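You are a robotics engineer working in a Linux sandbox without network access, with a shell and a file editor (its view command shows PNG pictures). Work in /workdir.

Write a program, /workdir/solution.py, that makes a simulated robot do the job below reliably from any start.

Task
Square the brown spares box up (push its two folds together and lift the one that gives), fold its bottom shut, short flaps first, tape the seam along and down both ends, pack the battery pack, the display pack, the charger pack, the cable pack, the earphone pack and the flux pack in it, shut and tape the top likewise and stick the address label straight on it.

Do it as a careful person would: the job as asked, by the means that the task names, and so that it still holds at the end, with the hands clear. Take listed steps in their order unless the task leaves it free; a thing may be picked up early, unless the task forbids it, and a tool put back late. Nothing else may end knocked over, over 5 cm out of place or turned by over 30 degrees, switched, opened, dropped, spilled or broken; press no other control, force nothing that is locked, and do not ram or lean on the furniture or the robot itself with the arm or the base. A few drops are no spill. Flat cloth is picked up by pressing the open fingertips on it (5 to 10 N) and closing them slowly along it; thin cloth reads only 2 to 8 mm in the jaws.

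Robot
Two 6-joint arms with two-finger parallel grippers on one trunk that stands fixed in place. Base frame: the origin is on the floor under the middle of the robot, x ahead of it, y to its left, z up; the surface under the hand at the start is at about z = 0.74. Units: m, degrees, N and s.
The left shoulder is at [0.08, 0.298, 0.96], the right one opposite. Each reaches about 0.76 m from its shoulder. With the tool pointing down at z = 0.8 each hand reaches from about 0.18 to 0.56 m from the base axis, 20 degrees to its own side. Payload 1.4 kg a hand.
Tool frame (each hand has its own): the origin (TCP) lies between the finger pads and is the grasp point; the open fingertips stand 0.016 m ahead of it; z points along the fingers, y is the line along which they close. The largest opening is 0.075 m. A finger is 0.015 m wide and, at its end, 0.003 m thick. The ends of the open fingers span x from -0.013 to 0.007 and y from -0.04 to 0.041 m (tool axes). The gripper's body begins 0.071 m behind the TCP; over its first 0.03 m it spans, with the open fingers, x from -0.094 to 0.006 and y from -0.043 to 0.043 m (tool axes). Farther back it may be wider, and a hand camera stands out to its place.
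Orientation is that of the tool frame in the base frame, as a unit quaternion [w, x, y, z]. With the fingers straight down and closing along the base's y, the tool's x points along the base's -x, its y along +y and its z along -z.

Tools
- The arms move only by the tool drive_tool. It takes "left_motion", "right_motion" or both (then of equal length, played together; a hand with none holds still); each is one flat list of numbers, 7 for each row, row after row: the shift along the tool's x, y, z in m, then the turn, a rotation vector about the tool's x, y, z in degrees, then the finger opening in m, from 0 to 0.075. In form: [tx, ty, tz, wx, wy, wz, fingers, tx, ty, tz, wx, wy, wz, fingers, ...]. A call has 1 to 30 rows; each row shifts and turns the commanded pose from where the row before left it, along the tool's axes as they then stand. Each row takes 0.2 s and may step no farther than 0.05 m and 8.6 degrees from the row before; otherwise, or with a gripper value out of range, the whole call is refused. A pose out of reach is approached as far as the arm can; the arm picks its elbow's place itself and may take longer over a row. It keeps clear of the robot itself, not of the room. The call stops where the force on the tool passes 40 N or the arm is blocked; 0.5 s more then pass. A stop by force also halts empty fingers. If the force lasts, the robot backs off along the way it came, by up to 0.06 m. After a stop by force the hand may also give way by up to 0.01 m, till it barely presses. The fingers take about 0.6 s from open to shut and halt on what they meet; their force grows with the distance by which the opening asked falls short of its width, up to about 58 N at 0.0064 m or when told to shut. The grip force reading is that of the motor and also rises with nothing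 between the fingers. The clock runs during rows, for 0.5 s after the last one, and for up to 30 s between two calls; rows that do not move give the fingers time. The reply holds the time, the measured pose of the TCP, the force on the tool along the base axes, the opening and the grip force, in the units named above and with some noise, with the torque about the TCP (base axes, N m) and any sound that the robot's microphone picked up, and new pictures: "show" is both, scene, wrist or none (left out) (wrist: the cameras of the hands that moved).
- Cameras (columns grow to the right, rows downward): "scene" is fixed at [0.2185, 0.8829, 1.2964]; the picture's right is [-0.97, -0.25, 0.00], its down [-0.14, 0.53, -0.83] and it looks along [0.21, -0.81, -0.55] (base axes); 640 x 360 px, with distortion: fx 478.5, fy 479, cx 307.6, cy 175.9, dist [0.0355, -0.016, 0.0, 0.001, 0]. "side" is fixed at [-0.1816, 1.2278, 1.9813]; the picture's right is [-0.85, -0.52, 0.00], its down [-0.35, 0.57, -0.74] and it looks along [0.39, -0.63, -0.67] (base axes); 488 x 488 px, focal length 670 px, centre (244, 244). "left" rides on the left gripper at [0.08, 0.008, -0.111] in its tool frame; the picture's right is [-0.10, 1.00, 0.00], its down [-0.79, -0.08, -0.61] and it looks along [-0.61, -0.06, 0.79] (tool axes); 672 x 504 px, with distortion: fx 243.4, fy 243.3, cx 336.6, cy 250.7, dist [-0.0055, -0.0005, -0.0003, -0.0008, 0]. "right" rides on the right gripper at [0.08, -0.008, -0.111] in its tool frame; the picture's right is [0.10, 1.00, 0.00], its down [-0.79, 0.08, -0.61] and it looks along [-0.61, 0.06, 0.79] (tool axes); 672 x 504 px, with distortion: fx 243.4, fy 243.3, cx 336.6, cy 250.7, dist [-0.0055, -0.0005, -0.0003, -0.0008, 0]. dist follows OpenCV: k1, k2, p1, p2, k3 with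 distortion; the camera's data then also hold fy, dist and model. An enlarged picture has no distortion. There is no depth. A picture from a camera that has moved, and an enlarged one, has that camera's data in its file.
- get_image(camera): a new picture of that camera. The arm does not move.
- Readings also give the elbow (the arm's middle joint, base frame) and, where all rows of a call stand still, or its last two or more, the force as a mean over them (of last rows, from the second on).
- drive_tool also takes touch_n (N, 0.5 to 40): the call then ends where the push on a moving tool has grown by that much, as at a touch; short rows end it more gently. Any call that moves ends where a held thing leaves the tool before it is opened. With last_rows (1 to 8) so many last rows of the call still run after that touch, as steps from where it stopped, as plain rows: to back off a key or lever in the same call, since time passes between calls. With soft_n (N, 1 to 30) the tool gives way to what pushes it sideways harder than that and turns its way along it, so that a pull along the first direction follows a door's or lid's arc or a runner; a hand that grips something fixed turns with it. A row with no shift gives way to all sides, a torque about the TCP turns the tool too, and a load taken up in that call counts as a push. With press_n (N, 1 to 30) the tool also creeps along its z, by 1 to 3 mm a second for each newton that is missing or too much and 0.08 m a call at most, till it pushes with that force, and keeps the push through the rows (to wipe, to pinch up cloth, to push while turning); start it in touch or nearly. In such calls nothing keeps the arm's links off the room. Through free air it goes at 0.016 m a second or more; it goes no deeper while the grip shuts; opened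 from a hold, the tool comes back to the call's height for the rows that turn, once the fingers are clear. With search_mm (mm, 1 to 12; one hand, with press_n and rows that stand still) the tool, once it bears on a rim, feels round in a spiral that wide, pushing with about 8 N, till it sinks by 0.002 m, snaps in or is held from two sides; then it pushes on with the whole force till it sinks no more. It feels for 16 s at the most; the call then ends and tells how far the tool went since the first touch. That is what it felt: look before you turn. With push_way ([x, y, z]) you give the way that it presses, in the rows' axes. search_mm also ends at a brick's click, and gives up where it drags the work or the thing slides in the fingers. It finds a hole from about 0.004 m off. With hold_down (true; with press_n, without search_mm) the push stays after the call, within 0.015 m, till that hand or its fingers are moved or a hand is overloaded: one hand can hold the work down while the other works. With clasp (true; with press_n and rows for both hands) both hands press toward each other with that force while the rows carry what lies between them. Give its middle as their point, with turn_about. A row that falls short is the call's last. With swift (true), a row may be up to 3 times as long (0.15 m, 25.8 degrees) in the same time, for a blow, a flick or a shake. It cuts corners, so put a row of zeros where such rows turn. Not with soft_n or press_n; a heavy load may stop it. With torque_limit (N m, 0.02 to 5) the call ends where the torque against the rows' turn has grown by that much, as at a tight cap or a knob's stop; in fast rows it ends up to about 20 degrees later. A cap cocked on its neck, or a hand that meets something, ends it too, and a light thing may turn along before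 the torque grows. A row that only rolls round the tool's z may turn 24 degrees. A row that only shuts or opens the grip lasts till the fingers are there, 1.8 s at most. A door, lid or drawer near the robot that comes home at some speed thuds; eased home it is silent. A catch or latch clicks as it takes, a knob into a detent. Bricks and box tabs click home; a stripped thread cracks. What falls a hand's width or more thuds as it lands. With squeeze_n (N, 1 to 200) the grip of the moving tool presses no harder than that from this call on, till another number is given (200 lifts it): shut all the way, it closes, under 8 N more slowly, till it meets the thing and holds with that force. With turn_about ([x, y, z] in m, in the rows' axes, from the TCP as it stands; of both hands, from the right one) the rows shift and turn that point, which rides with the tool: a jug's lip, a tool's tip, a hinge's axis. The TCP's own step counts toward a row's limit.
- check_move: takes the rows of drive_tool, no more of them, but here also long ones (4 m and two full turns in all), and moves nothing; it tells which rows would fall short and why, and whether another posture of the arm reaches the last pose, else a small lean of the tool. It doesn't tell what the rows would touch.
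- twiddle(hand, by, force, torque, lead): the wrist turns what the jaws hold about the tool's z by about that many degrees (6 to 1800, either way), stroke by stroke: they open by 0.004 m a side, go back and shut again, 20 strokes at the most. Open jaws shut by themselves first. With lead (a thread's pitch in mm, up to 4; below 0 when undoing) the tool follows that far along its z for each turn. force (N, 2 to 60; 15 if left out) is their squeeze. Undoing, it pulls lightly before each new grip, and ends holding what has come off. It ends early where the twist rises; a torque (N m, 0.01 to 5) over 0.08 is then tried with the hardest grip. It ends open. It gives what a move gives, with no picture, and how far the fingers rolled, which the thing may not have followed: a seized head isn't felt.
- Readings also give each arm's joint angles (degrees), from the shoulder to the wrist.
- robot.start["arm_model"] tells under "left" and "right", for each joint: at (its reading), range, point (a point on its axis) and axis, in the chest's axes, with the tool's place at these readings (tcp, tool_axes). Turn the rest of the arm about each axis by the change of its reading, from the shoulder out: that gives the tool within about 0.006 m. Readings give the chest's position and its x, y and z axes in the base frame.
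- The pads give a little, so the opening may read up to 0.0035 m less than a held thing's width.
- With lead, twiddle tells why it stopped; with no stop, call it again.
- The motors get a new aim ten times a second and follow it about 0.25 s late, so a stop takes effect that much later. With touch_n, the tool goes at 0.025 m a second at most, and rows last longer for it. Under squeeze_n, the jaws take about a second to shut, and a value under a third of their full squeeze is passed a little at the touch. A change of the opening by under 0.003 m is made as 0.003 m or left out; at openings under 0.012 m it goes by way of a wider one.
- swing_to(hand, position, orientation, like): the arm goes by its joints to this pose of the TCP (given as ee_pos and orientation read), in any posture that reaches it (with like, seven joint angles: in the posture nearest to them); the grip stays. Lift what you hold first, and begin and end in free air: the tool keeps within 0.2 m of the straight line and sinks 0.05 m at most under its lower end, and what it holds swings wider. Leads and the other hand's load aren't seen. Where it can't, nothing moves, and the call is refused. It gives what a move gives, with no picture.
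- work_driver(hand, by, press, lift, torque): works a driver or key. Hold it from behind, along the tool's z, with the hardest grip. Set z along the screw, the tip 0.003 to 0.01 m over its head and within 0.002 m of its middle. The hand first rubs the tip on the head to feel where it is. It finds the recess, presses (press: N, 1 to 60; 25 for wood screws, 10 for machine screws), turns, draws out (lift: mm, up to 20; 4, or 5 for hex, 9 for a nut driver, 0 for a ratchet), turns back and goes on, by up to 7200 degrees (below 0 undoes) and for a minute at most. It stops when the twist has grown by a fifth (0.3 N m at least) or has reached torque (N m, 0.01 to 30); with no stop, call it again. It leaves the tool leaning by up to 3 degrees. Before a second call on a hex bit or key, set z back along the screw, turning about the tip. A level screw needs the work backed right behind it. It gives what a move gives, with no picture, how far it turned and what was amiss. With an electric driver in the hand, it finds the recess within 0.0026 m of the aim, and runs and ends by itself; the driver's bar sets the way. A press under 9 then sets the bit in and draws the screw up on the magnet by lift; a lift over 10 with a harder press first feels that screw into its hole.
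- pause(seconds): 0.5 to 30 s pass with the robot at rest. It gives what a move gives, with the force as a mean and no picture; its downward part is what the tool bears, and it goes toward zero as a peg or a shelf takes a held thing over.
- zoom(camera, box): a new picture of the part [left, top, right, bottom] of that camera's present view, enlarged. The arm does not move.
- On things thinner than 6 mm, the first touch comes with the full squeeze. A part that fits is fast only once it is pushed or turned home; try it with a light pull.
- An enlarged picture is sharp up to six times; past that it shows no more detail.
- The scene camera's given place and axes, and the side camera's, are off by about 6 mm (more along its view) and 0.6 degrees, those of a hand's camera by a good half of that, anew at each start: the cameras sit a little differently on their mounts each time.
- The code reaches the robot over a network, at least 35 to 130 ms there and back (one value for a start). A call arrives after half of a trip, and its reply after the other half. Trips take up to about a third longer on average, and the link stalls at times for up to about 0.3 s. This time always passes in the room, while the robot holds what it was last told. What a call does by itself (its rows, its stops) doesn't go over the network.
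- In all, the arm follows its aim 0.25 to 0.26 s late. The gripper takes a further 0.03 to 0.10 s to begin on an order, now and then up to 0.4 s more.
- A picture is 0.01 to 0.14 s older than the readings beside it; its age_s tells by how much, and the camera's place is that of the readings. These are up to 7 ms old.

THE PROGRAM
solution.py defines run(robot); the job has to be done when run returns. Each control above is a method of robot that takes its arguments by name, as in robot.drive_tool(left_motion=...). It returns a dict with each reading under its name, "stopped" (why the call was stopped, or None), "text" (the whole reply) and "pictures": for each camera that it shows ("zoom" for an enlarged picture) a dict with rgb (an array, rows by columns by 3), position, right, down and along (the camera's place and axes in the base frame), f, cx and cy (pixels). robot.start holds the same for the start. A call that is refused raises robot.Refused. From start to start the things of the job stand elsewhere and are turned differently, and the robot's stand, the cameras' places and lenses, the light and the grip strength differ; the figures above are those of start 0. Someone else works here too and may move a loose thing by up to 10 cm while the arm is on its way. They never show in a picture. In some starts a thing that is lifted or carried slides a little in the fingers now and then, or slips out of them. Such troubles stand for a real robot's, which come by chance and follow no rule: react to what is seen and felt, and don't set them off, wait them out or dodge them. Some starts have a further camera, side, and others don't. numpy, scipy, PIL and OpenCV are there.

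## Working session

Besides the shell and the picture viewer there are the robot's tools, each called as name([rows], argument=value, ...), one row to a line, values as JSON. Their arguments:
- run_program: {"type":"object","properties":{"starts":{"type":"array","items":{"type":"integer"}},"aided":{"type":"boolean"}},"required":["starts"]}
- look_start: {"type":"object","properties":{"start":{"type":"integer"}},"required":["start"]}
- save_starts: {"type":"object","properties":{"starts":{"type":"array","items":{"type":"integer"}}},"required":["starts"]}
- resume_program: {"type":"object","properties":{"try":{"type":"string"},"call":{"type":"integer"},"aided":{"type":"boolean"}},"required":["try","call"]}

Start 0 reads:
clock: 0.0
left_ee_pos: [0.2812, 0.2766, 0.9832]
left_orientation: [-0.001, 0.002, 1.0, -0.004]
left_force: [-0.3, 0.6, -0.4]
left_torque: [-0.04, -0.01, 0.0]
left_grip_width: 0.075
left_grasp_force: 0.1
left_joint angles: [4.8, -1.2, 0.0, 105.1, 76.2, 89.6, 4.6]
left_elbow: [0.0739, 0.2992, 1.224]
right_ee_pos: [0.2676, -0.0317, 0.9542]
right_orientation: [-0.003, -0.007, 1.0, 0.002]
right_force: [-1.1, 0.6, -0.7]
right_torque: [0.02, -0.03, 0.01]
right_grip_width: 0.075
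right_grasp_force: 0.0
right_joint angles: [46.7, 21.5, 0.0, 84.9, 73.7, 89.5, 45.9]
right_elbow: [0.1398, -0.215, 1.206]
chest position: [-0.0001, -0.0002, 0.9601]
chest axes: [[1.0, -0.0002, 0.0], [0.0002, 1.0, 0.0], [0.0, 0.0, 1.0]]
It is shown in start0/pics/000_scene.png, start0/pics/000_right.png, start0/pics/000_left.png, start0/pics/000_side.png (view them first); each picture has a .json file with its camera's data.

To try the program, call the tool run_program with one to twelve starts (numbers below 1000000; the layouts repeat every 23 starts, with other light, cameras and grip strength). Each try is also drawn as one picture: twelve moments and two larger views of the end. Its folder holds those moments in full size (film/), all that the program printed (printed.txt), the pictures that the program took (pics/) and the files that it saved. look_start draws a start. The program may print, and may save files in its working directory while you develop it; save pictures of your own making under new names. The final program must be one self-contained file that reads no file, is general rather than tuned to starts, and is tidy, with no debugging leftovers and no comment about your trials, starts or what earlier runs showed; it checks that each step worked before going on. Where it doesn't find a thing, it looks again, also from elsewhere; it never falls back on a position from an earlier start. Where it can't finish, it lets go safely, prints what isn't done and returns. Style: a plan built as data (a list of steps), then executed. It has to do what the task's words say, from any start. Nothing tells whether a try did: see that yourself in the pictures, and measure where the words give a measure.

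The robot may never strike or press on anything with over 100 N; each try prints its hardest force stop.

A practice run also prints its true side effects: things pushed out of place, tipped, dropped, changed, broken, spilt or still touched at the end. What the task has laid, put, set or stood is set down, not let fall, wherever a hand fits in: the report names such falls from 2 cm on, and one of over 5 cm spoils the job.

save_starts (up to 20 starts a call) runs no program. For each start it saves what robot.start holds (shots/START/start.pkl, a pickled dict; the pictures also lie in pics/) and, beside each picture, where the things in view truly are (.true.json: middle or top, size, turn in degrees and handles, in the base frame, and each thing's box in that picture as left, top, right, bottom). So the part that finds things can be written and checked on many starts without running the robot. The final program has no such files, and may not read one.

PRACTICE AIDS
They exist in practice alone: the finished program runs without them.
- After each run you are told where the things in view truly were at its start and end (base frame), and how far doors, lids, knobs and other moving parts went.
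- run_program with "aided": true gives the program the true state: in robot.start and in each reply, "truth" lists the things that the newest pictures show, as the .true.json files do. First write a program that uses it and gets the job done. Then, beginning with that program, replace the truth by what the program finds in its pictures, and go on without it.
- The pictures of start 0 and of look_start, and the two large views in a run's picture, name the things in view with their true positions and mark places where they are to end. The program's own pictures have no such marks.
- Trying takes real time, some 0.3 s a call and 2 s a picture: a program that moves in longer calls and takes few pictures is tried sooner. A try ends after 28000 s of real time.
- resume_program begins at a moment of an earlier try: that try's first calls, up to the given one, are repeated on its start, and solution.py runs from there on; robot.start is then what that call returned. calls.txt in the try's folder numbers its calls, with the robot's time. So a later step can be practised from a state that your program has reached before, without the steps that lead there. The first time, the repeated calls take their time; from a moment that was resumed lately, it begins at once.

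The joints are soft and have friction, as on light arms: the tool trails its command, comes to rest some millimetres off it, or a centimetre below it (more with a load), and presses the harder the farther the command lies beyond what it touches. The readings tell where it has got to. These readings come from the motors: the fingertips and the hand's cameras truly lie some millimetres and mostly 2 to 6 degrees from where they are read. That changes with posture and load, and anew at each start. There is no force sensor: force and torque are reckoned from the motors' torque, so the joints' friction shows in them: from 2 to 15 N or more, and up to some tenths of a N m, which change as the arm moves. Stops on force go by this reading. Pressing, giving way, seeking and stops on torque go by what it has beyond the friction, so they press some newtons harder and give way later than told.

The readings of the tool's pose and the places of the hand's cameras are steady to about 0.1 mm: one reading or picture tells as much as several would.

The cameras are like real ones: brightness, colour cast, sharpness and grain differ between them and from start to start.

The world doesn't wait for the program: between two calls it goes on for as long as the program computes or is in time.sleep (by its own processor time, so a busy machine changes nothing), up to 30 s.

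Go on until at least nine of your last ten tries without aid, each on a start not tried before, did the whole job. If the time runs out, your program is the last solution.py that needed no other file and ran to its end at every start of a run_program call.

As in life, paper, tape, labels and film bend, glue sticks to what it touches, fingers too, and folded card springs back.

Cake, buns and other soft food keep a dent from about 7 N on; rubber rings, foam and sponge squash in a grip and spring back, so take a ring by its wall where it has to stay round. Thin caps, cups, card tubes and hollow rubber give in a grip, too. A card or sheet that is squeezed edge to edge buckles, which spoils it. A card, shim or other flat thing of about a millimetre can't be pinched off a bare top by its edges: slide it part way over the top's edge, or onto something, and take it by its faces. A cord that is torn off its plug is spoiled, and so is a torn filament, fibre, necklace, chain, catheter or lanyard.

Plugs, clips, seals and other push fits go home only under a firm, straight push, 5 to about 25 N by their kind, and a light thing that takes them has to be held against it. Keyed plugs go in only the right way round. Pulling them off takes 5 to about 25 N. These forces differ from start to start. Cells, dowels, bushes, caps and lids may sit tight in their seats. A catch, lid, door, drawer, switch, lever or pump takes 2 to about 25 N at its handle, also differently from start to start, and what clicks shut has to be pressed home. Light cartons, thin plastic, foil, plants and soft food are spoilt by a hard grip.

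```bash
cd /workdir; ls -laR . | head -50; nproc; free -g; python3 -c "import sys; print(sys.version)"; pip list 2>/dev/null | head -50
```

```text
.:
total 16
drwxr-xr-x  4 agent agent 4096 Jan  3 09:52 .
drwxr-xr-x 22 root  root  4096 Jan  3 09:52 ..
drwxr-xr-x  2 agent agent 4096 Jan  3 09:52 pics
drwxr-xr-x  3 agent agent 4096 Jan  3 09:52 start0

./pics:
total 8
drwxr-xr-x 2 agent agent 4096 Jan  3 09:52 .
drwxr-xr-x 4 agent agent 4096 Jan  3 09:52 ..

./start0:
total 12
drwxr-xr-x 3 agent agent 4096 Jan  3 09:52 .
drwxr-xr-x 4 agent agent 4096 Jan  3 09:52 ..
drwxr-xr-x 2 agent agent 4096 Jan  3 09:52 pics

./start0/pics:
total 1680
drwxr-xr-x 2 agent agent   4096 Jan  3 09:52 .
drwxr-xr-x 3 agent agent   4096 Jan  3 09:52 ..
-rw-r--r-- 1 agent agent    280 Jan  1  1970 000_left.json
-rw-r--r-- 1 agent agent 448025 Jan  1  1970 000_left.png
-rw-r--r-- 1 agent agent    278 Jan  1  1970 000_right.json
-rw-r--r-- 1 agent agent 513542 Jan  1  1970 000_right.png
-rw-r--r-- 1 agent agent    269 Jan  1  1970 000_scene.json
-rw-r--r-- 1 agent agent 356279 Jan  1  1970 000_scene.png
-rw-r--r-- 1 agent agent    200 Jan  1  1970 000_side.json
-rw-r--r-- 1 agent agent 372006 Jan  1  1970 000_side.png
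2
               total        used        free      shared  buff/cache   available
Mem:               3           0           3           0           0           3
Swap:              0           0           0
3.13.15 (main, Aug  5 2026, 12:25:43) [GCC 15.3.0]
```

View /workdir/start0/pics/000_scene.png

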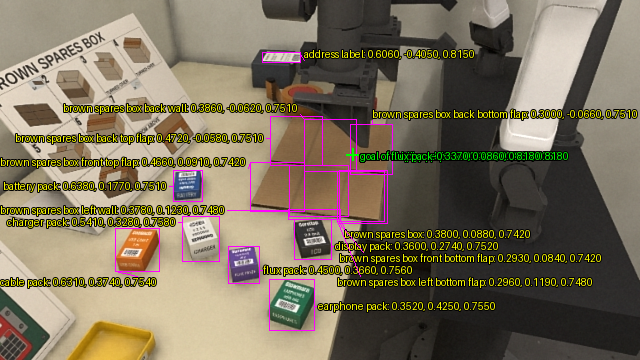

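View /workdir/start0/pics/000_right.png

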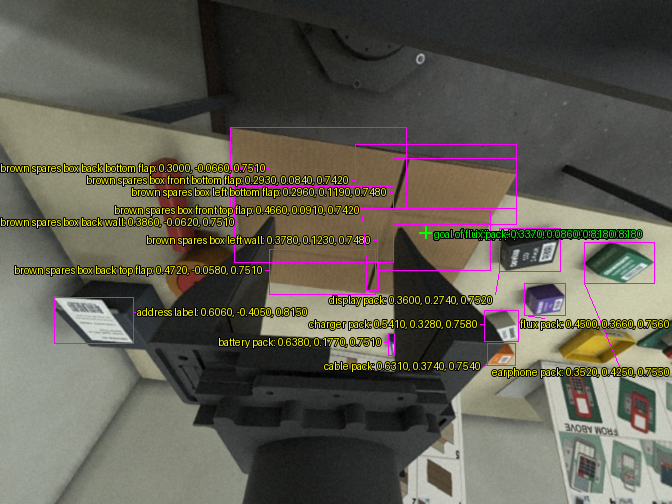

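View /workdir/start0/pics/000_left.png

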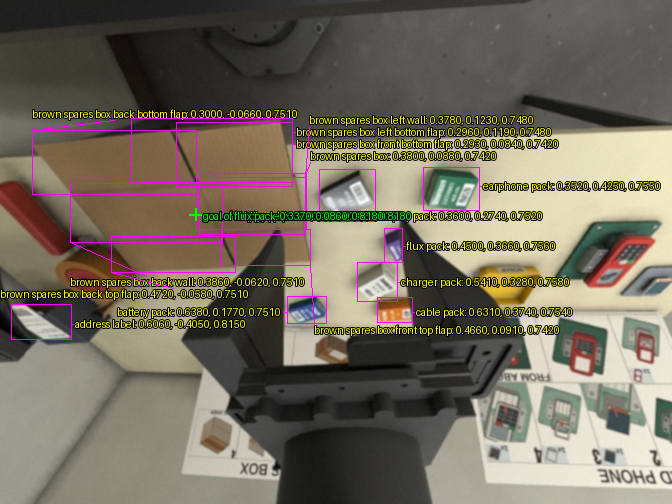

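View /workdir/start0/pics/000_side.png

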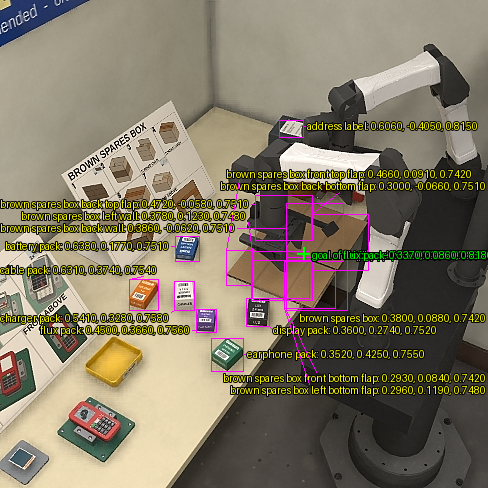

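save_starts(starts=[0,1,2,3,4,5,6,7,8,9,10,11])

```text
shots/0: start.pkl, pics/000_scene.true.json, pics/000_right.true.json, pics/000_left.true.json, pics/000_side.true.json
shots/1: start.pkl, pics/000_scene.true.json, pics/000_right.true.json, pics/000_left.true.json, pics/000_side.true.json
shots/2: start.pkl, pics/000_scene.true.json, pics/000_right.true.json, pics/000_left.true.json, pics/000_side.true.json
shots/3: start.pkl, pics/000_scene.true.json, pics/000_right.true.json, pics/000_left.true.json, pics/000_side.true.json
shots/4: start.pkl, pics/000_scene.true.json, pics/000_right.true.json, pics/000_left.true.json, pics/000_side.true.json
shots/5: start.pkl, pics/000_scene.true.json, pics/000_right.true.json, pics/000_left.true.json, pics/000_side.true.json
shots/6: start.pkl, pics/000_scene.true.json, pics/000_right.true.json, pics/000_left.true.json, pics/000_side.true.json
shots/7: start.pkl, pics/000_scene.true.json, pics/000_right.true.json, pics/000_left.true.json, pics/000_side.true.json
shots/8: start.pkl, pics/000_scene.true.json, pics/000_right.true.json, pics/000_left.true.json, pics/000_side.true.json
shots/9: start.pkl, pics/000_scene.true.json, pics/000_right.true.json, pics/000_left.true.json, pics/000_side.true.json
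shots/10: start.pkl, pics/000_scene.true.json, pics/000_right.true.json, pics/000_left.true.json, pics/000_side.true.json
shots/11: start.pkl, pics/000_scene.true.json, pics/000_right.true.json, pics/000_left.true.json, pics/000_side.true.json
```

```bash
cd /workdir; cat start0/pics/*.json; python3 -c "
import numpy, scipy, PIL, cv2
print(numpy.__version__, scipy.__version__, PIL.__version__, cv2.__version__)
try:
    import matplotlib; print(matplotlib.__version__)
except Exception as e: print(e)
try:
    import mujoco; print(mujoco.__version__)
except Exception as e: print(e)
"; which gcc g++ cc
```

```text
{"position": [0.2003, 0.2853, 1.0956], "right": [0.1022, 0.9948, -0.0078], "down": [0.789, -0.0762, 0.6098], "along": [0.6059, -0.0684, -0.7925], "f": 243.4, "cx": 336.6, "cy": 250.7, "fy": 243.3, "dist": [-0.0055, -0.0005, -0.0003, -0.0008, 0], "model": "radial", "age_s": 0.027}{"position": [0.1869, -0.0398, 1.066], "right": [-0.1102, 0.9939, 0.0054], "down": [0.7913, 0.0844, 0.6056], "along": [0.6015, 0.071, -0.7957], "f": 243.4, "cx": 336.6, "cy": 250.7, "fy": 243.3, "dist": [-0.0055, -0.0005, -0.0003, -0.0008, 0], "model": "radial", "age_s": 0.018}{"position": [0.2185, 0.8829, 1.2964], "right": [-0.9673, -0.2537, 0.0], "down": [-0.14, 0.5336, -0.8341], "along": [0.2116, -0.8068, -0.5516], "f": 478.5, "cx": 307.6, "cy": 175.9, "fy": 479.0, "dist": [0.0355, -0.016, 0.0, 0.001, 0], "model": "radial", "age_s": 0.03}{"position": [-0.1816, 1.2278, 1.9813], "right": [-0.8534, -0.5213, 0.0], "down": [-0.3508, 0.5742, -0.7397], "along": [0.3856, -0.6313, -0.6729], "f": 670.4, "cx": 244.0, "cy": 244.0, "age_s": 0.026}2.3.5 1.16.1 12.3.0 4.12.0
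No module named 'matplotlib'
3.10.0which: no gcc in (/usr/local/sbin:/usr/local/bin:/usr/sbin:/usr/bin:/sbin:/bin)
which: no g++ in (/usr/local/sbin:/usr/local/bin:/usr/sbin:/usr/bin:/sbin:/bin)
which: no cc in (/usr/local/sbin:/usr/local/bin:/usr/sbin:/usr/bin:/sbin:/bin)
```

```bash
cd /workdir; ls -R shots/0; cat shots/0/pics/000_scene.true.json; echo; python3 -c "
import pickle
s=pickle.load(open('shots/0/start.pkl','rb'))
for k,v in s.items():
    if k=='pictures':
        for c,p in v.items(): print(c,{kk:(vv.shape if kk=='rgb' else vv) for kk,vv in p.items()})
    else: print(k,':',v)
"
```

```text
shots/0:
pics
start.pkl

shots/0/pics:
000_left.json
000_left.png
000_left.true.json
000_right.json
000_right.png
000_right.true.json
000_scene.json
000_scene.png
000_scene.true.json
000_side.json
000_side.png
000_side.true.json
{"time_s": 0.0, "things": [{"name": "brown spares box", "centre": [0.38, 0.088, 0.742], "size": [0.22, 0.096, 0.004], "yaw": -88.0, "tilt": 0, "foot_top_z": [0.74, 0.743], "box": [288, 209, 340, 219]}, {"name": "battery pack", "centre": [0.638, 0.177, 0.751], "size": [0.05, 0.07, 0.022], "yaw": 23.0, "tilt": 0, "foot_top_z": [0.74, 0.762], "box": [173, 170, 202, 201]}, {"name": "brown spares box inside", "top": [0.337, 0.086, 0.818], "size": [0.208, 0.138], "yaw": -88.0}, {"name": "display pack", "centre": [0.36, 0.274, 0.752], "size": [0.05, 0.068, 0.024], "yaw": -154.0, "tilt": 0, "foot_top_z": [0.74, 0.764], "box": [294, 219, 331, 259]}, {"name": "charger pack", "centre": [0.541, 0.328, 0.758], "size": [0.046, 0.06, 0.036], "yaw": 38.0, "tilt": 0, "foot_top_z": [0.74, 0.776], "box": [182, 216, 219, 261]}, {"name": "cable pack", "centre": [0.631, 0.374, 0.754], "size": [0.042, 0.072, 0.028], "yaw": -170.0, "tilt": 0, "foot_top_z": [0.74, 0.768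], "box": [115, 228, 159, 271]}, {"name": "earphone pack", "centre": [0.352, 0.425, 0.755], "size": [0.048, 0.056, 0.03], "yaw": 172.0, "tilt": 0, "foot_top_z": [0.74, 0.77], "box": [269, 279, 314, 330]}, {"name": "flux pack", "centre": [0.45, 0.366, 0.756], "size": [0.042, 0.042, 0.032], "yaw": -152.0, "tilt": 0, "foot_top_z": [0.74, 0.772], "box": [228, 246, 259, 283]}, {"name": "address label", "centre": [0.606, -0.405, 0.815], "size": [0.076, 0.114, 0.0], "yaw": -83.0, "tilt": 0, "foot_top_z": [0.814, 0.816], "box": [262, 52, 300, 62]}, {"name": "brown spares box back bottom flap", "centre": [0.3, -0.066, 0.751], "handles": [[0.271, -0.103, 0.751]], "moves": "turns", "axis": [0.04, -1.0, 0.0], "pivot": [0.338, -0.064, 0.751], "now": 0.0, "shut_open": [90.0, 0.0], "box": [350, 124, 392, 174]}, {"name": "brown spares box back wall", "centre": [0.386, -0.062, 0.751], "moves": "turns", "axis": [-1.0, -0.04, 0.0], "pivot": [0.39, -0.172, 0.749], "now": 178.0, "shut_open": [90.0, 0.0], "box": [304, 119, 356, 171]}, {"name": "brown spares box front bottom flap", "centre": [0.293, 0.084, 0.742], "handles": [[0.262, 0.119, 0.742]], "moves": "turns", "axis": [-0.04, 1.0, 0.0], "pivot": [0.331, 0.086, 0.742], "now": 0.0, "shut_open": [90.0, 0.0], "box": [339, 170, 387, 223]}, {"name": "brown spares box left bottom flap", "centre": [0.296, 0.119, 0.748], "handles": [[0.267, 0.094, 0.749]], "moves": "turns", "axis": [0.04, -1.0, 0.03], "pivot": [0.334, 0.121, 0.748], "now": 0.0, "shut_open": [90.0, 0.0], "box": [337, 171, 384, 221]}, {"name": "brown spares box left wall", "centre": [0.378, 0.123, 0.748], "moves": "turns", "axis": [-1.0, -0.04, 0.0], "pivot": [0.381, 0.048, 0.749], "now": 2.0, "shut_open": [90.0, 0.0], "box": [289, 165, 348, 216]}, {"name": "brown spares box back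 top flap", "centre": [0.472, -0.058, 0.751], "handles": [[0.502, -0.057, 0.751]], "moves": "turns", "axis": [-0.04, 1.0, 0.0], "pivot": [0.434, -0.06, 0.751], "now": 0.0, "shut_open": [90.0, 0.0], "box": [270, 116, 322, 165]}, {"name": "brown spares box front top flap", "centre": [0.466, 0.091, 0.742], "handles": [[0.495, 0.093, 0.742]], "moves": "turns", "axis": [0.04, -1.0, 0.0], "pivot": [0.428, 0.09, 0.742], "now": 0.0, "shut_open": [90.0, 0.0], "box": [250, 162, 304, 211]}]}
stopped : None
text : clock: 0.0
left_ee_pos: [0.2812, 0.2766, 0.9832]
left_orientation: [-0.001, 0.002, 1.0, -0.004]
left_force: [-0.3, 0.6, -0.4]
left_torque: [-0.04, -0.01, 0.0]
left_grip_width: 0.075
left_grasp_force: 0.1
left_joint angles: [4.8, -1.2, 0.0, 105.1, 76.2, 89.6, 4.6]
left_elbow: [0.0739, 0.2992, 1.224]
right_ee_pos: [0.2676, -0.0317, 0.9542]
right_orientation: [-0.003, -0.007, 1.0, 0.002]
right_force: [-1.1, 0.6, -0.7]
right_torque: [0.02, -0.03, 0.01]
right_grip_width: 0.075
right_grasp_force: 0.0
right_joint angles: [46.7, 21.5, 0.0, 84.9, 73.7, 89.5, 45.9]
right_elbow: [0.1398, -0.215, 1.206]
chest position: [-0.0001, -0.0002, 0.9601]
chest axes: [[1.0, -0.0002, 0.0], [0.0002, 1.0, 0.0], [0.0, 0.0, 1.0]]
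clock : 0.0
left_ee_pos : [0.2812, 0.2766, 0.9832]
left_orientation : [-0.001, 0.002, 1.0, -0.004]
left_force : [-0.3, 0.6, -0.4]
left_torque : [-0.04, -0.01, 0.0]
left_grip_width : 0.075
left_grasp_force : 0.1
left_joint angles : [4.8, -1.2, 0.0, 105.1, 76.2, 89.6, 4.6]
left_elbow : [0.0739, 0.2992, 1.224]
right_ee_pos : [0.2676, -0.0317, 0.9542]
right_orientation : [-0.003, -0.007, 1.0, 0.002]
right_force : [-1.1, 0.6, -0.7]
right_torque : [0.02, -0.03, 0.01]
right_grip_width : 0.075
right_grasp_force : 0.0
right_joint angles : [46.7, 21.5, 0.0, 84.9, 73.7, 89.5, 45.9]
right_elbow : [0.1398, -0.215, 1.206]
chest position : [-0.0001, -0.0002, 0.9601]
chest axes : [[1.0, -0.0002, 0.0], [0.0002, 1.0, 0.0], [0.0, 0.0, 1.0]]
scene {'position': array([0.2185, 0.8829, 1.2964]), 'right': array([-0.9673, -0.2537,  0.    ]), 'down': array([-0.14  ,  0.5336, -0.8341]), 'along': array([ 0.2116, -0.8068, -0.5516]), 'f': 478.5, 'cx': 307.6, 'cy': 175.9, 'fy': 479.0, 'dist': array([ 0.0355, -0.016 ,  0.    ,  0.001 ,  0.    ]), 'model': 'radial', 'age_s': 0.03, 'rgb': (360, 640, 3)}
right {'position': array([ 0.1869, -0.0398,  1.066 ]), 'right': array([-0.1102,  0.9939,  0.0054]), 'down': array([0.7913, 0.0844, 0.6056]), 'along': array([ 0.6015,  0.071 , -0.7957]), 'f': 243.4, 'cx': 336.6, 'cy': 250.7, 'fy': 243.3, 'dist': array([-0.0055, -0.0005, -0.0003, -0.0008,  0.    ]), 'model': 'radial', 'age_s': 0.018, 'rgb': (504, 672, 3)}
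left {'position': array([0.2003, 0.2853, 1.0956]), 'right': array([ 0.1022,  0.9948, -0.0078]), 'down': array([ 0.789 , -0.0762,  0.6098]), 'along': array([ 0.6059, -0.0684, -0.7925]), 'f': 243.4, 'cx': 336.6, 'cy': 250.7, 'fy': 243.3, 'dist': array([-0.0055, -0.0005, -0.0003, -0.0008,  0.    ]), 'model': 'radial', 'age_s': 0.027, 'rgb': (504, 672, 3)}
side {'position': array([-0.1816,  1.2278,  1.9813]), 'right': array([-0.8534, -0.5213,  0.    ]), 'down': array([-0.3508,  0.5742, -0.7397]), 'along': array([ 0.3856, -0.6313, -0.6729]), 'f': 670.4, 'cx': 244.0, 'cy': 244.0, 'age_s': 0.026, 'rgb': (488, 488, 3)}
arm_model : {'left': {'at': [4.81, -1.2, 0.0, 105.13, 76.2, 89.59, 4.63], 'range': [[-148.0, 173.0], [-88.0, 118.0], [0.0, 0.0], [2.0, 175.0], [-88.0, 88.0], [2.0, 178.0], [-118.0, 118.0]], 'point': [[0.06, 0.3, -0.0409], [0.0799, 0.2983, 0.0], [0.0799, 0.2983, 0.0], [0.0744, 0.2988, 0.2639], [0.3258, 0.2776, 0.2632], [0.365, 0.2743, 0.1892], [0.3255, 0.2774, 0.1539]], 'axis': [[0.0, 0.0, -1.0], [0.0838, 0.9965, 0.0], [0.0, 0.0, 0.0], [0.0838, 0.9965, 0.0], [0.0838, 0.9965, 0.0], [0.9965, -0.0838, -0.002], [0.0026, 0.007, 1.0]], 'slides': [False, False, False, False, False, False, False], 'tcp': [0.2812, 0.2766, 0.0231], 'tool_axes': [[-1.0, 0.0031, 0.0026], [0.0031, 1.0, -0.007], [-0.0026, -0.007, -1.0]]}, 'right': {'at': [46.72, 21.49, 0.0, 84.88, 73.73, 89.49, 45.88], 'range': [[-148.0, 173.0], [-88.0, 118.0], [0.0, 0.0], [2.0, 175.0], [-88.0, 88.0], [2.0, 178.0], [-118.0, 118.0]], 'point': [[0.06, -0.3, -0.0409], [0.0737, -0.2854, 0.0], [0.0737, -0.2854, 0.0], [0.14, -0.215, 0.2456], [0.3127, -0.0316, 0.2342], [0.3398, -0.0029, 0.1601], [0.3124, -0.0315, 0.1249]], 'axis': [[0.0, 0.0, 1.0], [-0.728, 0.6856, 0.0], [0.0, 0.0, 0.0], [-0.728, 0.6856, 0.0], [-0.728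, 0.6856, 0.0], [-0.6856, -0.728, 0.0017], [-0.0076, 0.0048, -1.0]], 'slides': [False, False, False, False, False, False, False], 'tcp': [0.2674, -0.0315, -0.0058], 'tool_axes': [[-0.9999, -0.0146, 0.0075], [-0.0146, 0.9999, 0.0049], [-0.0076, 0.0048, -1.0]]}}
```

save_starts(starts=[12,13,14,15,16,17,18,19,20,21,22])

```text
shots/12: start.pkl, pics/000_scene.true.json, pics/000_right.true.json, pics/000_left.true.json, pics/000_side.true.json
shots/13: start.pkl, pics/000_scene.true.json, pics/000_right.true.json, pics/000_left.true.json, pics/000_side.true.json
shots/14: start.pkl, pics/000_scene.true.json, pics/000_right.true.json, pics/000_left.true.json, pics/000_side.true.json
shots/15: start.pkl, pics/000_scene.true.json, pics/000_right.true.json, pics/000_left.true.json, pics/000_side.true.json
shots/16: start.pkl, pics/000_scene.true.json, pics/000_right.true.json, pics/000_left.true.json, pics/000_side.true.json
shots/17: start.pkl, pics/000_scene.true.json, pics/000_right.true.json, pics/000_left.true.json, pics/000_side.true.json
shots/18: start.pkl, pics/000_scene.true.json, pics/000_right.true.json, pics/000_left.true.json, pics/000_side.true.json
shots/19: start.pkl, pics/000_scene.true.json, pics/000_right.true.json, pics/000_left.true.json, pics/000_side.true.json
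shots/20: start.pkl, pics/000_scene.true.json, pics/000_right.true.json, pics/000_left.true.json, pics/000_side.true.json
shots/21: start.pkl, pics/000_scene.true.json, pics/000_right.true.json, pics/000_left.true.json, pics/000_side.true.json
shots/22: start.pkl, pics/000_scene.true.json, pics/000_right.true.json, pics/000_left.true.json, pics/000_side.true.json
```

```bash
cd /workdir; mkdir -p tmp; cat > tmp/ov.py <<'E'
import json,glob,pickle,numpy as np,cv2
for s in range(23):
    T={}
    for f in glob.glob(f'shots/{s}/pics/*.true.json'):
        for t in json.load(open(f))['things']: T[t['name']]=t
    st=pickle.load(open(f'shots/{s}/start.pkl','rb'))
    print('==',s,list(st['pictures'].keys()),st['left_ee_pos'],st['right_ee_pos'],st['chest position'], st['pictures']['scene']['position'])
    for n,t in T.items():
        if 'moves' in t: continue
        print('   ',n,t.get('centre',t.get('top')),t.get('size'),t.get('yaw'))
E
python3 tmp/ov.py
```

```text
== 0 ['scene', 'right', 'left', 'side'] [0.2812, 0.2766, 0.9832] [0.2676, -0.0317, 0.9542] [-0.0001, -0.0002, 0.9601] [0.2185 0.8829 1.2964]
    brown spares box [0.38, 0.088, 0.742] [0.22, 0.096, 0.004] -88.0
    battery pack [0.638, 0.177, 0.751] [0.05, 0.07, 0.022] 23.0
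    brown spares box inside [0.337, 0.086, 0.818] [0.208, 0.138] -88.0
    display pack [0.36, 0.274, 0.752] [0.05, 0.068, 0.024] -154.0
    charger pack [0.541, 0.328, 0.758] [0.046, 0.06, 0.036] 38.0
    cable pack [0.631, 0.374, 0.754] [0.042, 0.072, 0.028] -170.0
    earphone pack [0.352, 0.425, 0.755] [0.048, 0.056, 0.03] 172.0
    flux pack [0.45, 0.366, 0.756] [0.042, 0.042, 0.032] -152.0
    address label [0.606, -0.405, 0.815] [0.076, 0.114, 0.0] -83.0
== 1 ['scene', 'right', 'left', 'side'] [0.2791, 0.2752, 0.9913] [0.2681, -0.0401, 0.9555] [-0.0002, 0.0002, 0.9602] [-0.0628  0.865   1.2103]
    brown spares box [0.335, 0.049, 0.742] [0.22, 0.096, 0.004] -59.0
    battery pack [0.255, 0.259, 0.751] [0.05, 0.07, 0.022] -80.0
    brown spares box inside [0.299, 0.027, 0.818] [0.208, 0.138] -59.0
    display pack [0.601, 0.361, 0.752] [0.05, 0.068, 0.024] -164.0
    charger pack [0.236, 0.429, 0.758] [0.046, 0.06, 0.036] 9.0
    cable pack [0.5, 0.32, 0.754] [0.042, 0.072, 0.028] -74.0
    earphone pack [0.471, 0.246, 0.755] [0.048, 0.056, 0.03] 88.0
    flux pack [0.352, 0.361, 0.756] [0.042, 0.042, 0.032] 103.0
    address label [0.488, -0.451, 0.815] [0.076, 0.114, 0.0] -92.0
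== 2 ['scene', 'right', 'left', 'side'] [0.3198, 0.232, 1.0117] [0.2694, -0.0465, 0.9531] [0.0, -0.0, 0.9602] [-0.0432  0.8308  1.1327]
    brown spares box [0.46, 0.017, 0.742] [0.22, 0.096, 0.004] -59.0
    battery pack [0.386, 0.258, 0.751] [0.05, 0.07, 0.022] 99.0
    brown spares box inside [0.424, -0.005, 0.818] [0.208, 0.138] -59.0
    display pack [0.509, 0.286, 0.752] [0.05, 0.068, 0.024] 37.0
    charger pack [0.491, 0.414, 0.758] [0.046, 0.06, 0.036] 90.0
    cable pack [0.645, 0.102, 0.754] [0.042, 0.072, 0.028] 43.0
    earphone pack [0.701, 0.378, 0.755] [0.048, 0.056, 0.03] -84.0
    flux pack [0.621, 0.218, 0.756] [0.042, 0.042, 0.032] -29.0
    address label [0.71, -0.43, 0.815] [0.076, 0.114, 0.0] -81.0
== 3 ['scene', 'right', 'left', 'side'] [0.3033, 0.2515, 0.9533] [0.2681, -0.0076, 0.9762] [-0.0, 0.0002, 0.9601] [-0.0997  1.1261  1.3436]
    brown spares box [0.339, 0.038, 0.742] [0.22, 0.096, 0.004] -88.0
    battery pack [0.455, 0.322, 0.751] [0.05, 0.07, 0.022] -152.0
    brown spares box inside [0.297, 0.037, 0.818] [0.208, 0.138] -88.0
    display pack [0.283, 0.263, 0.752] [0.05, 0.068, 0.024] -77.0
    charger pack [0.233, 0.391, 0.758] [0.046, 0.06, 0.036] 167.0
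    cable pack [0.542, 0.142, 0.754] [0.042, 0.072, 0.028] -8.0
    earphone pack [0.355, 0.357, 0.755] [0.048, 0.056, 0.03] -95.0
    flux pack [0.587, 0.302, 0.756] [0.042, 0.042, 0.032] 104.0
    address label [0.495, -0.447, 0.815] [0.076, 0.114, 0.0] -90.0
== 4 ['scene', 'right', 'left', 'side'] [0.2636, 0.3778, 0.9527] [0.2687, 0.0153, 0.9543] [-0.0001, -0.0, 0.9599] [-0.171   0.8704  1.2041]
    brown spares box [0.382, 0.133, 0.742] [0.22, 0.096, 0.004] -104.0
    battery pack [0.545, 0.422, 0.751] [0.05, 0.07, 0.022] -47.0
    brown spares box inside [0.341, 0.143, 0.818] [0.208, 0.138] -104.0
    display pack [0.347, 0.518, 0.752] [0.05, 0.068, 0.024] -171.0
    charger pack [0.456, 0.303, 0.758] [0.046, 0.06, 0.036] 53.0
    cable pack [0.412, 0.406, 0.754] [0.042, 0.072, 0.028] -86.0
    earphone pack [0.24, 0.371, 0.755] [0.048, 0.056, 0.03] 69.0
    flux pack [0.331, 0.329, 0.756] [0.042, 0.042, 0.032] -90.0
    address label [0.613, -0.255, 0.815] [0.076, 0.114, 0.0] -118.0
== 5 ['scene', 'right', 'left', 'side'] [0.325, 0.2259, 0.953] [0.2671, -0.0555, 0.9536] [0.0003, 0.0, 0.96] [0.1671 0.9    1.1171]
    brown spares box [0.396, 0.024, 0.742] [0.22, 0.096, 0.004] -79.0
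    battery pack [0.428, 0.411, 0.751] [0.05, 0.07, 0.022] 71.0
    brown spares box inside [0.355, 0.015, 0.818] [0.208, 0.138] -79.0
    display pack [0.687, 0.363, 0.752] [0.05, 0.068, 0.024] -155.0
    charger pack [0.47, 0.286, 0.758] [0.046, 0.06, 0.036] 73.0
    cable pack [0.61, 0.091, 0.754] [0.042, 0.072, 0.028] -122.0
    earphone pack [0.365, 0.2, 0.755] [0.048, 0.056, 0.03] -68.0
    flux pack [0.662, 0.238, 0.756] [0.042, 0.042, 0.032] -99.0
    address label [0.593, -0.452, 0.815] [0.076, 0.114, 0.0] -92.0
== 6 ['scene', 'right', 'left', 'side'] [0.3233, 0.3588, 0.9921] [0.2685, -0.0229, 0.9538] [0.0001, 0.0002, 0.96] [0.2835 0.928  1.0639]
    brown spares box [0.329, 0.084, 0.742] [0.22, 0.096, 0.004] -84.0
    battery pack [0.324, 0.257, 0.751] [0.05, 0.07, 0.022] 23.0
    brown spares box inside [0.287, 0.079, 0.818] [0.208, 0.138] -84.0
    display pack [0.634, 0.257, 0.752] [0.05, 0.068, 0.024] -13.0
    charger pack [0.438, 0.337, 0.758] [0.046, 0.06, 0.036] 54.0
    cable pack [0.312, 0.376, 0.754] [0.042, 0.072, 0.028] -175.0
    earphone pack [0.23, 0.302, 0.755] [0.048, 0.056, 0.03] 36.0
    flux pack [0.498, 0.174, 0.756] [0.042, 0.042, 0.032] -80.0
    address label [0.579, -0.451, 0.815] [0.076, 0.114, 0.0] -86.0
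== 7 ['scene', 'right', 'left', 'side'] [0.2893, 0.2689, 0.9529] [0.2654, -0.0592, 0.9908] [-0.0001, 0.0002, 0.9602] [-0.0178  0.8879  1.2853]
    brown spares box [0.36, 0.105, 0.742] [0.22, 0.096, 0.004] -90.0
    battery pack [0.23, 0.282, 0.751] [0.05, 0.07, 0.022] -3.0
    brown spares box inside [0.318, 0.105, 0.818] [0.208, 0.138] -90.0
    display pack [0.28, 0.461, 0.752] [0.05, 0.068, 0.024] 34.0
    charger pack [0.562, 0.052, 0.758] [0.046, 0.06, 0.036] -112.0
    cable pack [0.519, 0.193, 0.754] [0.042, 0.072, 0.028] 179.0
    earphone pack [0.546, -0.048, 0.755] [0.048, 0.056, 0.03] 59.0
    flux pack [0.316, 0.253, 0.756] [0.042, 0.042, 0.032] 139.0
    address label [0.495, -0.397, 0.815] [0.076, 0.114, 0.0] -90.0
== 8 ['scene', 'right', 'left', 'side'] [0.2634, 0.2973, 0.997] [0.2679, 0.0143, 0.9546] [0.0002, 0.0002, 0.9602] [0.6741 1.3237 1.1877]
    brown spares box [0.319, 0.105, 0.742] [0.22, 0.096, 0.004] -85.0
    battery pack [0.54, 0.064, 0.751] [0.05, 0.07, 0.022] 66.0
    brown spares box inside [0.277, 0.101, 0.818] [0.208, 0.138] -85.0
    display pack [0.335, 0.286, 0.752] [0.05, 0.068, 0.024] 48.0
    charger pack [0.336, 0.493, 0.758] [0.046, 0.06, 0.036] -167.0
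    cable pack [0.448, 0.457, 0.754] [0.042, 0.072, 0.028] 105.0
    earphone pack [0.54, 0.366, 0.755] [0.048, 0.056, 0.03] 9.0
    flux pack [0.634, 0.313, 0.756] [0.042, 0.042, 0.032] 3.0
    address label [0.555, -0.403, 0.815] [0.076, 0.114, 0.0] -92.0
== 9 ['scene', 'right', 'left', 'side'] [0.2309, 0.5997, 0.9549] [0.2698, -0.0226, 0.954] [0.0, 0.0001, 0.96] [0.3446 1.0712 1.1629]
    brown spares box [0.521, 0.133, 0.742] [0.22, 0.096, 0.004] -98.0
    battery pack [0.43, 0.491, 0.751] [0.05, 0.07, 0.022] -145.0
    brown spares box inside [0.479, 0.139, 0.818] [0.208, 0.138] -98.0
    display pack [0.71, 0.351, 0.752] [0.05, 0.068, 0.024] -107.0
    charger pack [0.708, 0.2, 0.758] [0.046, 0.06, 0.036] -112.0
    cable pack [0.598, 0.474, 0.754] [0.042, 0.072, 0.028] 77.0
    earphone pack [0.55, 0.312, 0.755] [0.048, 0.056, 0.03] 124.0
    flux pack [0.502, 0.407, 0.756] [0.042, 0.042, 0.032] 96.0
    address label [0.657, -0.348, 0.815] [0.076, 0.114, 0.0] -91.0
    red tape gun [0.514, -0.197, 0.769] [0.307, 0.125, 0.058] 1.0
== 10 ['scene', 'right', 'left', 'side'] [0.3391, 0.406, 0.9535] [0.2677, 0.0311, 0.9537] [-0.0, 0.0001, 0.9601] [-0.2776  0.7722  1.2217]
    brown spares box [0.411, 0.144, 0.742] [0.22, 0.096, 0.004] -104.0
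    battery pack [0.229, 0.284, 0.751] [0.05, 0.07, 0.022] 7.0
    brown spares box inside [0.37, 0.154, 0.818] [0.208, 0.138] -104.0
    display pack [0.28, 0.389, 0.752] [0.05, 0.068, 0.024] 90.0
    charger pack [0.607, 0.253, 0.758] [0.046, 0.06, 0.036] -81.0
    cable pack [0.294, 0.489, 0.754] [0.042, 0.072, 0.028] 71.0
    earphone pack [0.559, 0.38, 0.755] [0.048, 0.056, 0.03] 134.0
    flux pack [0.423, 0.327, 0.756] [0.042, 0.042, 0.032] -124.0
    address label [0.483, -0.401, 0.815] [0.076, 0.114, 0.0] -95.0
    yellow scrap tray [0.46, 0.575, 0.752] [0.105, 0.09, 0.024] -90.0
== 11 ['scene', 'right', 'left', 'side'] [0.3061, 0.2504, 0.9824] [0.2677, -0.0217, 0.9814] [0.0001, -0.0, 0.9601] [0.3772 0.9851 1.2027]
    brown spares box [0.432, 0.141, 0.742] [0.22, 0.096, 0.004] -84.0
    battery pack [0.613, 0.34, 0.751] [0.05, 0.07, 0.022] -77.0
    brown spares box inside [0.39, 0.136, 0.818] [0.208, 0.138] -84.0
    display pack [0.408, 0.394, 0.752] [0.05, 0.068, 0.024] 54.0
    charger pack [0.5, 0.326, 0.758] [0.046, 0.06, 0.036] 163.0
    cable pack [0.614, 0.166, 0.754] [0.042, 0.072, 0.028] 94.0
    earphone pack [0.711, 0.288, 0.755] [0.048, 0.056, 0.03] -20.0
    flux pack [0.645, 0.486, 0.756] [0.042, 0.042, 0.032] 111.0
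    address label [0.673, -0.353, 0.815] [0.076, 0.114, 0.0] -82.0
== 12 ['scene', 'right', 'left', 'side'] [0.2551, 0.302, 0.9529] [0.3127, -0.3598, 0.9503] [0.0001, 0.0001, 0.9599] [0.3095 1.0384 1.0833]
    brown spares box [0.317, 0.166, 0.742] [0.22, 0.096, 0.004] -85.0
    battery pack [0.385, 0.516, 0.751] [0.05, 0.07, 0.022] 157.0
    brown spares box inside [0.275, 0.163, 0.818] [0.208, 0.138] -85.0
    display pack [0.605, 0.454, 0.752] [0.05, 0.068, 0.024] -148.0
    charger pack [0.411, 0.372, 0.758] [0.046, 0.06, 0.036] 83.0
    cable pack [0.555, 0.154, 0.754] [0.042, 0.072, 0.028] -22.0
    earphone pack [0.569, 0.302, 0.755] [0.048, 0.056, 0.03] 152.0
    flux pack [0.527, 0.069, 0.756] [0.042, 0.042, 0.032] 2.0
    address label [0.509, -0.354, 0.815] [0.076, 0.114, 0.0] -93.0
    label feeder [0.535, -0.355, 0.777] [0.12, 0.118, 0.075] -93.0
    red tape gun [0.489, -0.195, 0.769] [0.307, 0.125, 0.058] 7.0
== 13 ['scene', 'right', 'left', 'side'] [0.2593, 0.3008, 0.9818] [0.2683, -0.0173, 0.9543] [0.0, -0.0001, 0.9598] [-0.2251  0.814   1.1083]
    brown spares box [0.46, 0.155, 0.742] [0.22, 0.096, 0.004] -90.0
    battery pack [0.339, 0.511, 0.751] [0.05, 0.07, 0.022] 112.0
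    brown spares box inside [0.418, 0.155, 0.818] [0.208, 0.138] -90.0
    display pack [0.388, 0.356, 0.752] [0.05, 0.068, 0.024] 147.0
    charger pack [0.68, 0.431, 0.758] [0.046, 0.06, 0.036] 176.0
    cable pack [0.633, 0.246, 0.754] [0.042, 0.072, 0.028] -120.0
    earphone pack [0.625, 0.511, 0.755] [0.048, 0.056, 0.03] -71.0
    flux pack [0.575, 0.415, 0.756] [0.042, 0.042, 0.032] -140.0
    address label [0.595, -0.347, 0.815] [0.076, 0.114, 0.0] -90.0
== 14 ['scene', 'right', 'left', 'side'] [0.357, 0.3607, 0.9531] [0.2673, -0.0285, 0.9541] [-0.0, 0.0001, 0.9599] [0.2224 1.0936 1.1914]
    brown spares box [0.488, 0.125, 0.742] [0.22, 0.096, 0.004] -71.0
    battery pack [0.342, 0.348, 0.751] [0.05, 0.07, 0.022] 138.0
    brown spares box inside [0.448, 0.111, 0.818] [0.208, 0.138] -71.0
    display pack [0.436, 0.552, 0.752] [0.05, 0.068, 0.024] -14.0
    charger pack [0.562, 0.31, 0.758] [0.046, 0.06, 0.036] 115.0
    cable pack [0.7, 0.348, 0.754] [0.042, 0.072, 0.028] -23.0
    earphone pack [0.658, 0.217, 0.755] [0.048, 0.056, 0.03] -105.0
    flux pack [0.465, 0.403, 0.756] [0.042, 0.042, 0.032] 120.0
    address label [0.717, -0.316, 0.815] [0.076, 0.114, 0.0] -119.0
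== 15 ['scene', 'right', 'left', 'side'] [0.283, 0.2777, 1.0155] [0.2708, -0.0261, 0.9531] [0.0001, 0.0001, 0.9601] [0.7538 0.8688 1.2281]
    brown spares box [0.291, 0.045, 0.742] [0.22, 0.096, 0.004] -82.0
    battery pack [0.225, 0.256, 0.751] [0.05, 0.07, 0.022] 152.0
    brown spares box inside [0.25, 0.039, 0.818] [0.208, 0.138] -82.0
    display pack [0.292, 0.354, 0.752] [0.05, 0.068, 0.024] -86.0
    charger pack [0.503, 0.237, 0.758] [0.046, 0.06, 0.036] 2.0
    cable pack [0.375, 0.263, 0.754] [0.042, 0.072, 0.028] -150.0
    earphone pack [0.554, 0.403, 0.755] [0.048, 0.056, 0.03] -114.0
    flux pack [0.473, 0.057, 0.756] [0.042, 0.042, 0.032] -135.0
    address label [0.622, -0.381, 0.815] [0.076, 0.114, 0.0] -114.0
== 16 ['scene', 'right', 'left', 'side'] [0.3332, 0.2128, 0.9534] [0.2689, -0.0519, 0.9854] [-0.0, -0.0, 0.96] [0.2114 1.2095 1.3348]
    brown spares box [0.34, 0.038, 0.742] [0.22, 0.096, 0.004] -90.0
    battery pack [0.419, 0.266, 0.751] [0.05, 0.07, 0.022] -164.0
    brown spares box inside [0.298, 0.038, 0.818] [0.208, 0.138] -90.0
    display pack [0.363, 0.381, 0.752] [0.05, 0.068, 0.024] -40.0
    charger pack [0.622, 0.206, 0.758] [0.046, 0.06, 0.036] -156.0
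    cable pack [0.57, 0.333, 0.754] [0.042, 0.072, 0.028] -157.0
    earphone pack [0.513, 0.203, 0.755] [0.048, 0.056, 0.03] 99.0
    flux pack [0.326, 0.277, 0.756] [0.042, 0.042, 0.032] -9.0
    address label [0.569, -0.453, 0.815] [0.076, 0.114, 0.0] -94.0
== 17 ['scene', 'right', 'left', 'side'] [0.2869, 0.3703, 0.9759] [0.2691, 0.0147, 0.9543] [-0.0003, -0.0002, 0.9599] [0.5345 0.9259 1.3062]
    brown spares box [0.321, 0.142, 0.742] [0.22, 0.096, 0.004] -90.0
    battery pack [0.205, 0.386, 0.751] [0.05, 0.07, 0.022] 101.0
    brown spares box inside [0.279, 0.142, 0.818] [0.208, 0.138] -90.0
    display pack [0.535, 0.414, 0.752] [0.05, 0.068, 0.024] -12.0
    charger pack [0.33, 0.335, 0.758] [0.046, 0.06, 0.036] -167.0
    cable pack [0.312, 0.49, 0.754] [0.042, 0.072, 0.028] -54.0
    earphone pack [0.505, 0.163, 0.755] [0.048, 0.056, 0.03] -76.0
    flux pack [0.496, 0.296, 0.756] [0.042, 0.042, 0.032] -151.0
    address label [0.473, -0.356, 0.815] [0.076, 0.114, 0.0] -89.0
== 18 ['scene', 'right', 'left', 'side'] [0.1591, 0.5351, 0.989] [0.2675, 0.0273, 0.9545] [-0.0001, 0.0, 0.96] [0.7437 0.9891 1.2183]
    brown spares box [0.331, 0.179, 0.742] [0.22, 0.096, 0.004] -78.0
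    battery pack [0.613, 0.398, 0.751] [0.05, 0.07, 0.022] 153.0
    brown spares box inside [0.29, 0.17, 0.818] [0.208, 0.138] -78.0
    display pack [0.381, 0.57, 0.752] [0.05, 0.068, 0.024] 115.0
    charger pack [0.61, 0.12, 0.758] [0.046, 0.06, 0.036] 86.0
    cable pack [0.426, 0.386, 0.754] [0.042, 0.072, 0.028] 50.0
    earphone pack [0.519, 0.471, 0.755] [0.048, 0.056, 0.03] 93.0
    flux pack [0.537, 0.207, 0.756] [0.042, 0.042, 0.032] 111.0
    address label [0.548, -0.346, 0.815] [0.076, 0.114, 0.0] -91.0
== 19 ['scene', 'right', 'left', 'side'] [0.3054, 0.2945, 0.9531] [0.2689, -0.0228, 0.9538] [0.0, 0.0001, 0.96] [0.0549 0.8268 1.2407]
    brown spares box [0.457, 0.088, 0.742] [0.22, 0.096, 0.004] -102.0
    battery pack [0.352, 0.382, 0.751] [0.05, 0.07, 0.022] 25.0
    brown spares box inside [0.416, 0.097, 0.818] [0.208, 0.138] -102.0
    display pack [0.696, 0.367, 0.752] [0.05, 0.068, 0.024] -104.0
    charger pack [0.586, 0.338, 0.758] [0.046, 0.06, 0.036] -12.0
    cable pack [0.678, 0.253, 0.754] [0.042, 0.072, 0.028] -96.0
    earphone pack [0.453, 0.357, 0.755] [0.048, 0.056, 0.03] 148.0
    flux pack [0.476, 0.267, 0.756] [0.042, 0.042, 0.032] 133.0
    address label [0.623, -0.401, 0.815] [0.076, 0.114, 0.0] -93.0
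== 20 ['scene', 'right', 'left', 'side'] [0.3113, 0.3225, 0.9529] [0.2689, 0.0104, 0.9547] [0.0, -0.0, 0.9599] [-0.1822  1.1712  1.2149]
    battery pack [0.302, 0.26, 0.751] [0.05, 0.07, 0.022] -49.0
    brown spares box inside [0.263, 0.035, 0.818] [0.208, 0.138] -11.0
    display pack [0.232, 0.398, 0.752] [0.05, 0.068, 0.024] 173.0
    charger pack [0.42, 0.289, 0.758] [0.046, 0.06, 0.036] -93.0
    cable pack [0.604, 0.397, 0.754] [0.042, 0.072, 0.028] -44.0
    earphone pack [0.308, 0.47, 0.755] [0.048, 0.056, 0.03] -89.0
    flux pack [0.375, 0.364, 0.756] [0.042, 0.042, 0.032] 156.0
    address label [0.313, -0.404, 0.815] [0.076, 0.114, 0.0] -88.0
== 21 ['scene', 'right', 'left', 'side'] [0.3339, 0.2093, 0.9528] [0.2659, -0.063, 0.9529] [0.0, 0.0, 0.96] [0.1742 0.8637 1.3029]
    brown spares box [0.392, 0.034, 0.742] [0.22, 0.096, 0.004] -55.0
    battery pack [0.307, 0.254, 0.751] [0.05, 0.07, 0.022] -109.0
    brown spares box inside [0.358, 0.009, 0.818] [0.208, 0.138] -55.0
    display pack [0.303, 0.37, 0.752] [0.05, 0.068, 0.024] 80.0
    charger pack [0.578, 0.062, 0.758] [0.046, 0.06, 0.036] 112.0
    cable pack [0.626, 0.32, 0.754] [0.042, 0.072, 0.028] -119.0
    earphone pack [0.59, 0.165, 0.755] [0.048, 0.056, 0.03] -59.0
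    flux pack [0.535, 0.281, 0.756] [0.042, 0.042, 0.032] 99.0
    address label [0.67, -0.432, 0.815] [0.076, 0.114, 0.0] -58.0
== 22 ['scene', 'right', 'left', 'side'] [0.2498, 0.4742, 0.9949] [0.3084, -0.1209, 0.9537] [-0.0002, -0.0, 0.96] [-0.3727  1.4705  1.2207]
    brown spares box [0.46, 0.005, 0.742] [0.22, 0.096, 0.004] -90.0
    battery pack [0.604, 0.322, 0.751] [0.05, 0.07, 0.022] 67.0
    brown spares box inside [0.418, 0.005, 0.818] [0.208, 0.138] -90.0
    display pack [0.375, 0.304, 0.752] [0.05, 0.068, 0.024] 9.0
    charger pack [0.541, 0.175, 0.758] [0.046, 0.06, 0.036] -10.0
    cable pack [0.619, 0.228, 0.754] [0.042, 0.072, 0.028] -87.0
    earphone pack [0.63, -0.141, 0.755] [0.048, 0.056, 0.03] 52.0
    flux pack [0.638, 0.062, 0.756] [0.042, 0.042, 0.032] -4.0
    address label [0.595, -0.497, 0.815] [0.076, 0.114, 0.0] -90.0
```

```bash
cd /workdir; cat > tmp/mont.py <<'E'
import sys,cv2,numpy as np
def montage(files,out,cols=3,w=None,labels=None):
    ims=[cv2.imread(f) if isinstance(f,str) else f for f in files]
    if w: ims=[cv2.resize(i,(w,int(i.shape[0]*w/i.shape[1])),interpolation=cv2.INTER_AREA if w<i.shape[1] else cv2.INTER_CUBIC) for i in ims]
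    H=max(i.shape[0] for i in ims);W=max(i.shape[1] for i in ims)
    rows=(len(ims)+cols-1)//cols
    M=np.zeros((rows*H,cols*W,3),np.uint8)
    for k,i in enumerate(ims):
        r,c=divmod(k,cols); M[r*H:r*H+i.shape[0],c*W:c*W+i.shape[1]]=i
        l=labels[k] if labels else (files[k].split('/')[-1] if isinstance(files[k],str) else str(k))
        cv2.putText(M,str(l),(c*W+4,r*H+14),0,0.5,(0,255,255),1)
    cv2.imwrite(out,M)
if __name__=='__main__':
    montage(sys.argv[4:],sys.argv[1],int(sys.argv[2]),int(sys.argv[3]))
E
python3 -c "
import sys; sys.path.insert(0,'tmp')
from mont import *
montage([f'shots/{s}/pics/000_scene.png' for s in range(0,12)],'tmp/m1.png',3,640,list(range(12)))
montage([f'shots/{s}/pics/000_scene.png' for s in range(12,23)],'tmp/m2.png',3,640,list(range(12,23)))
"
```

```text
(no output)
```

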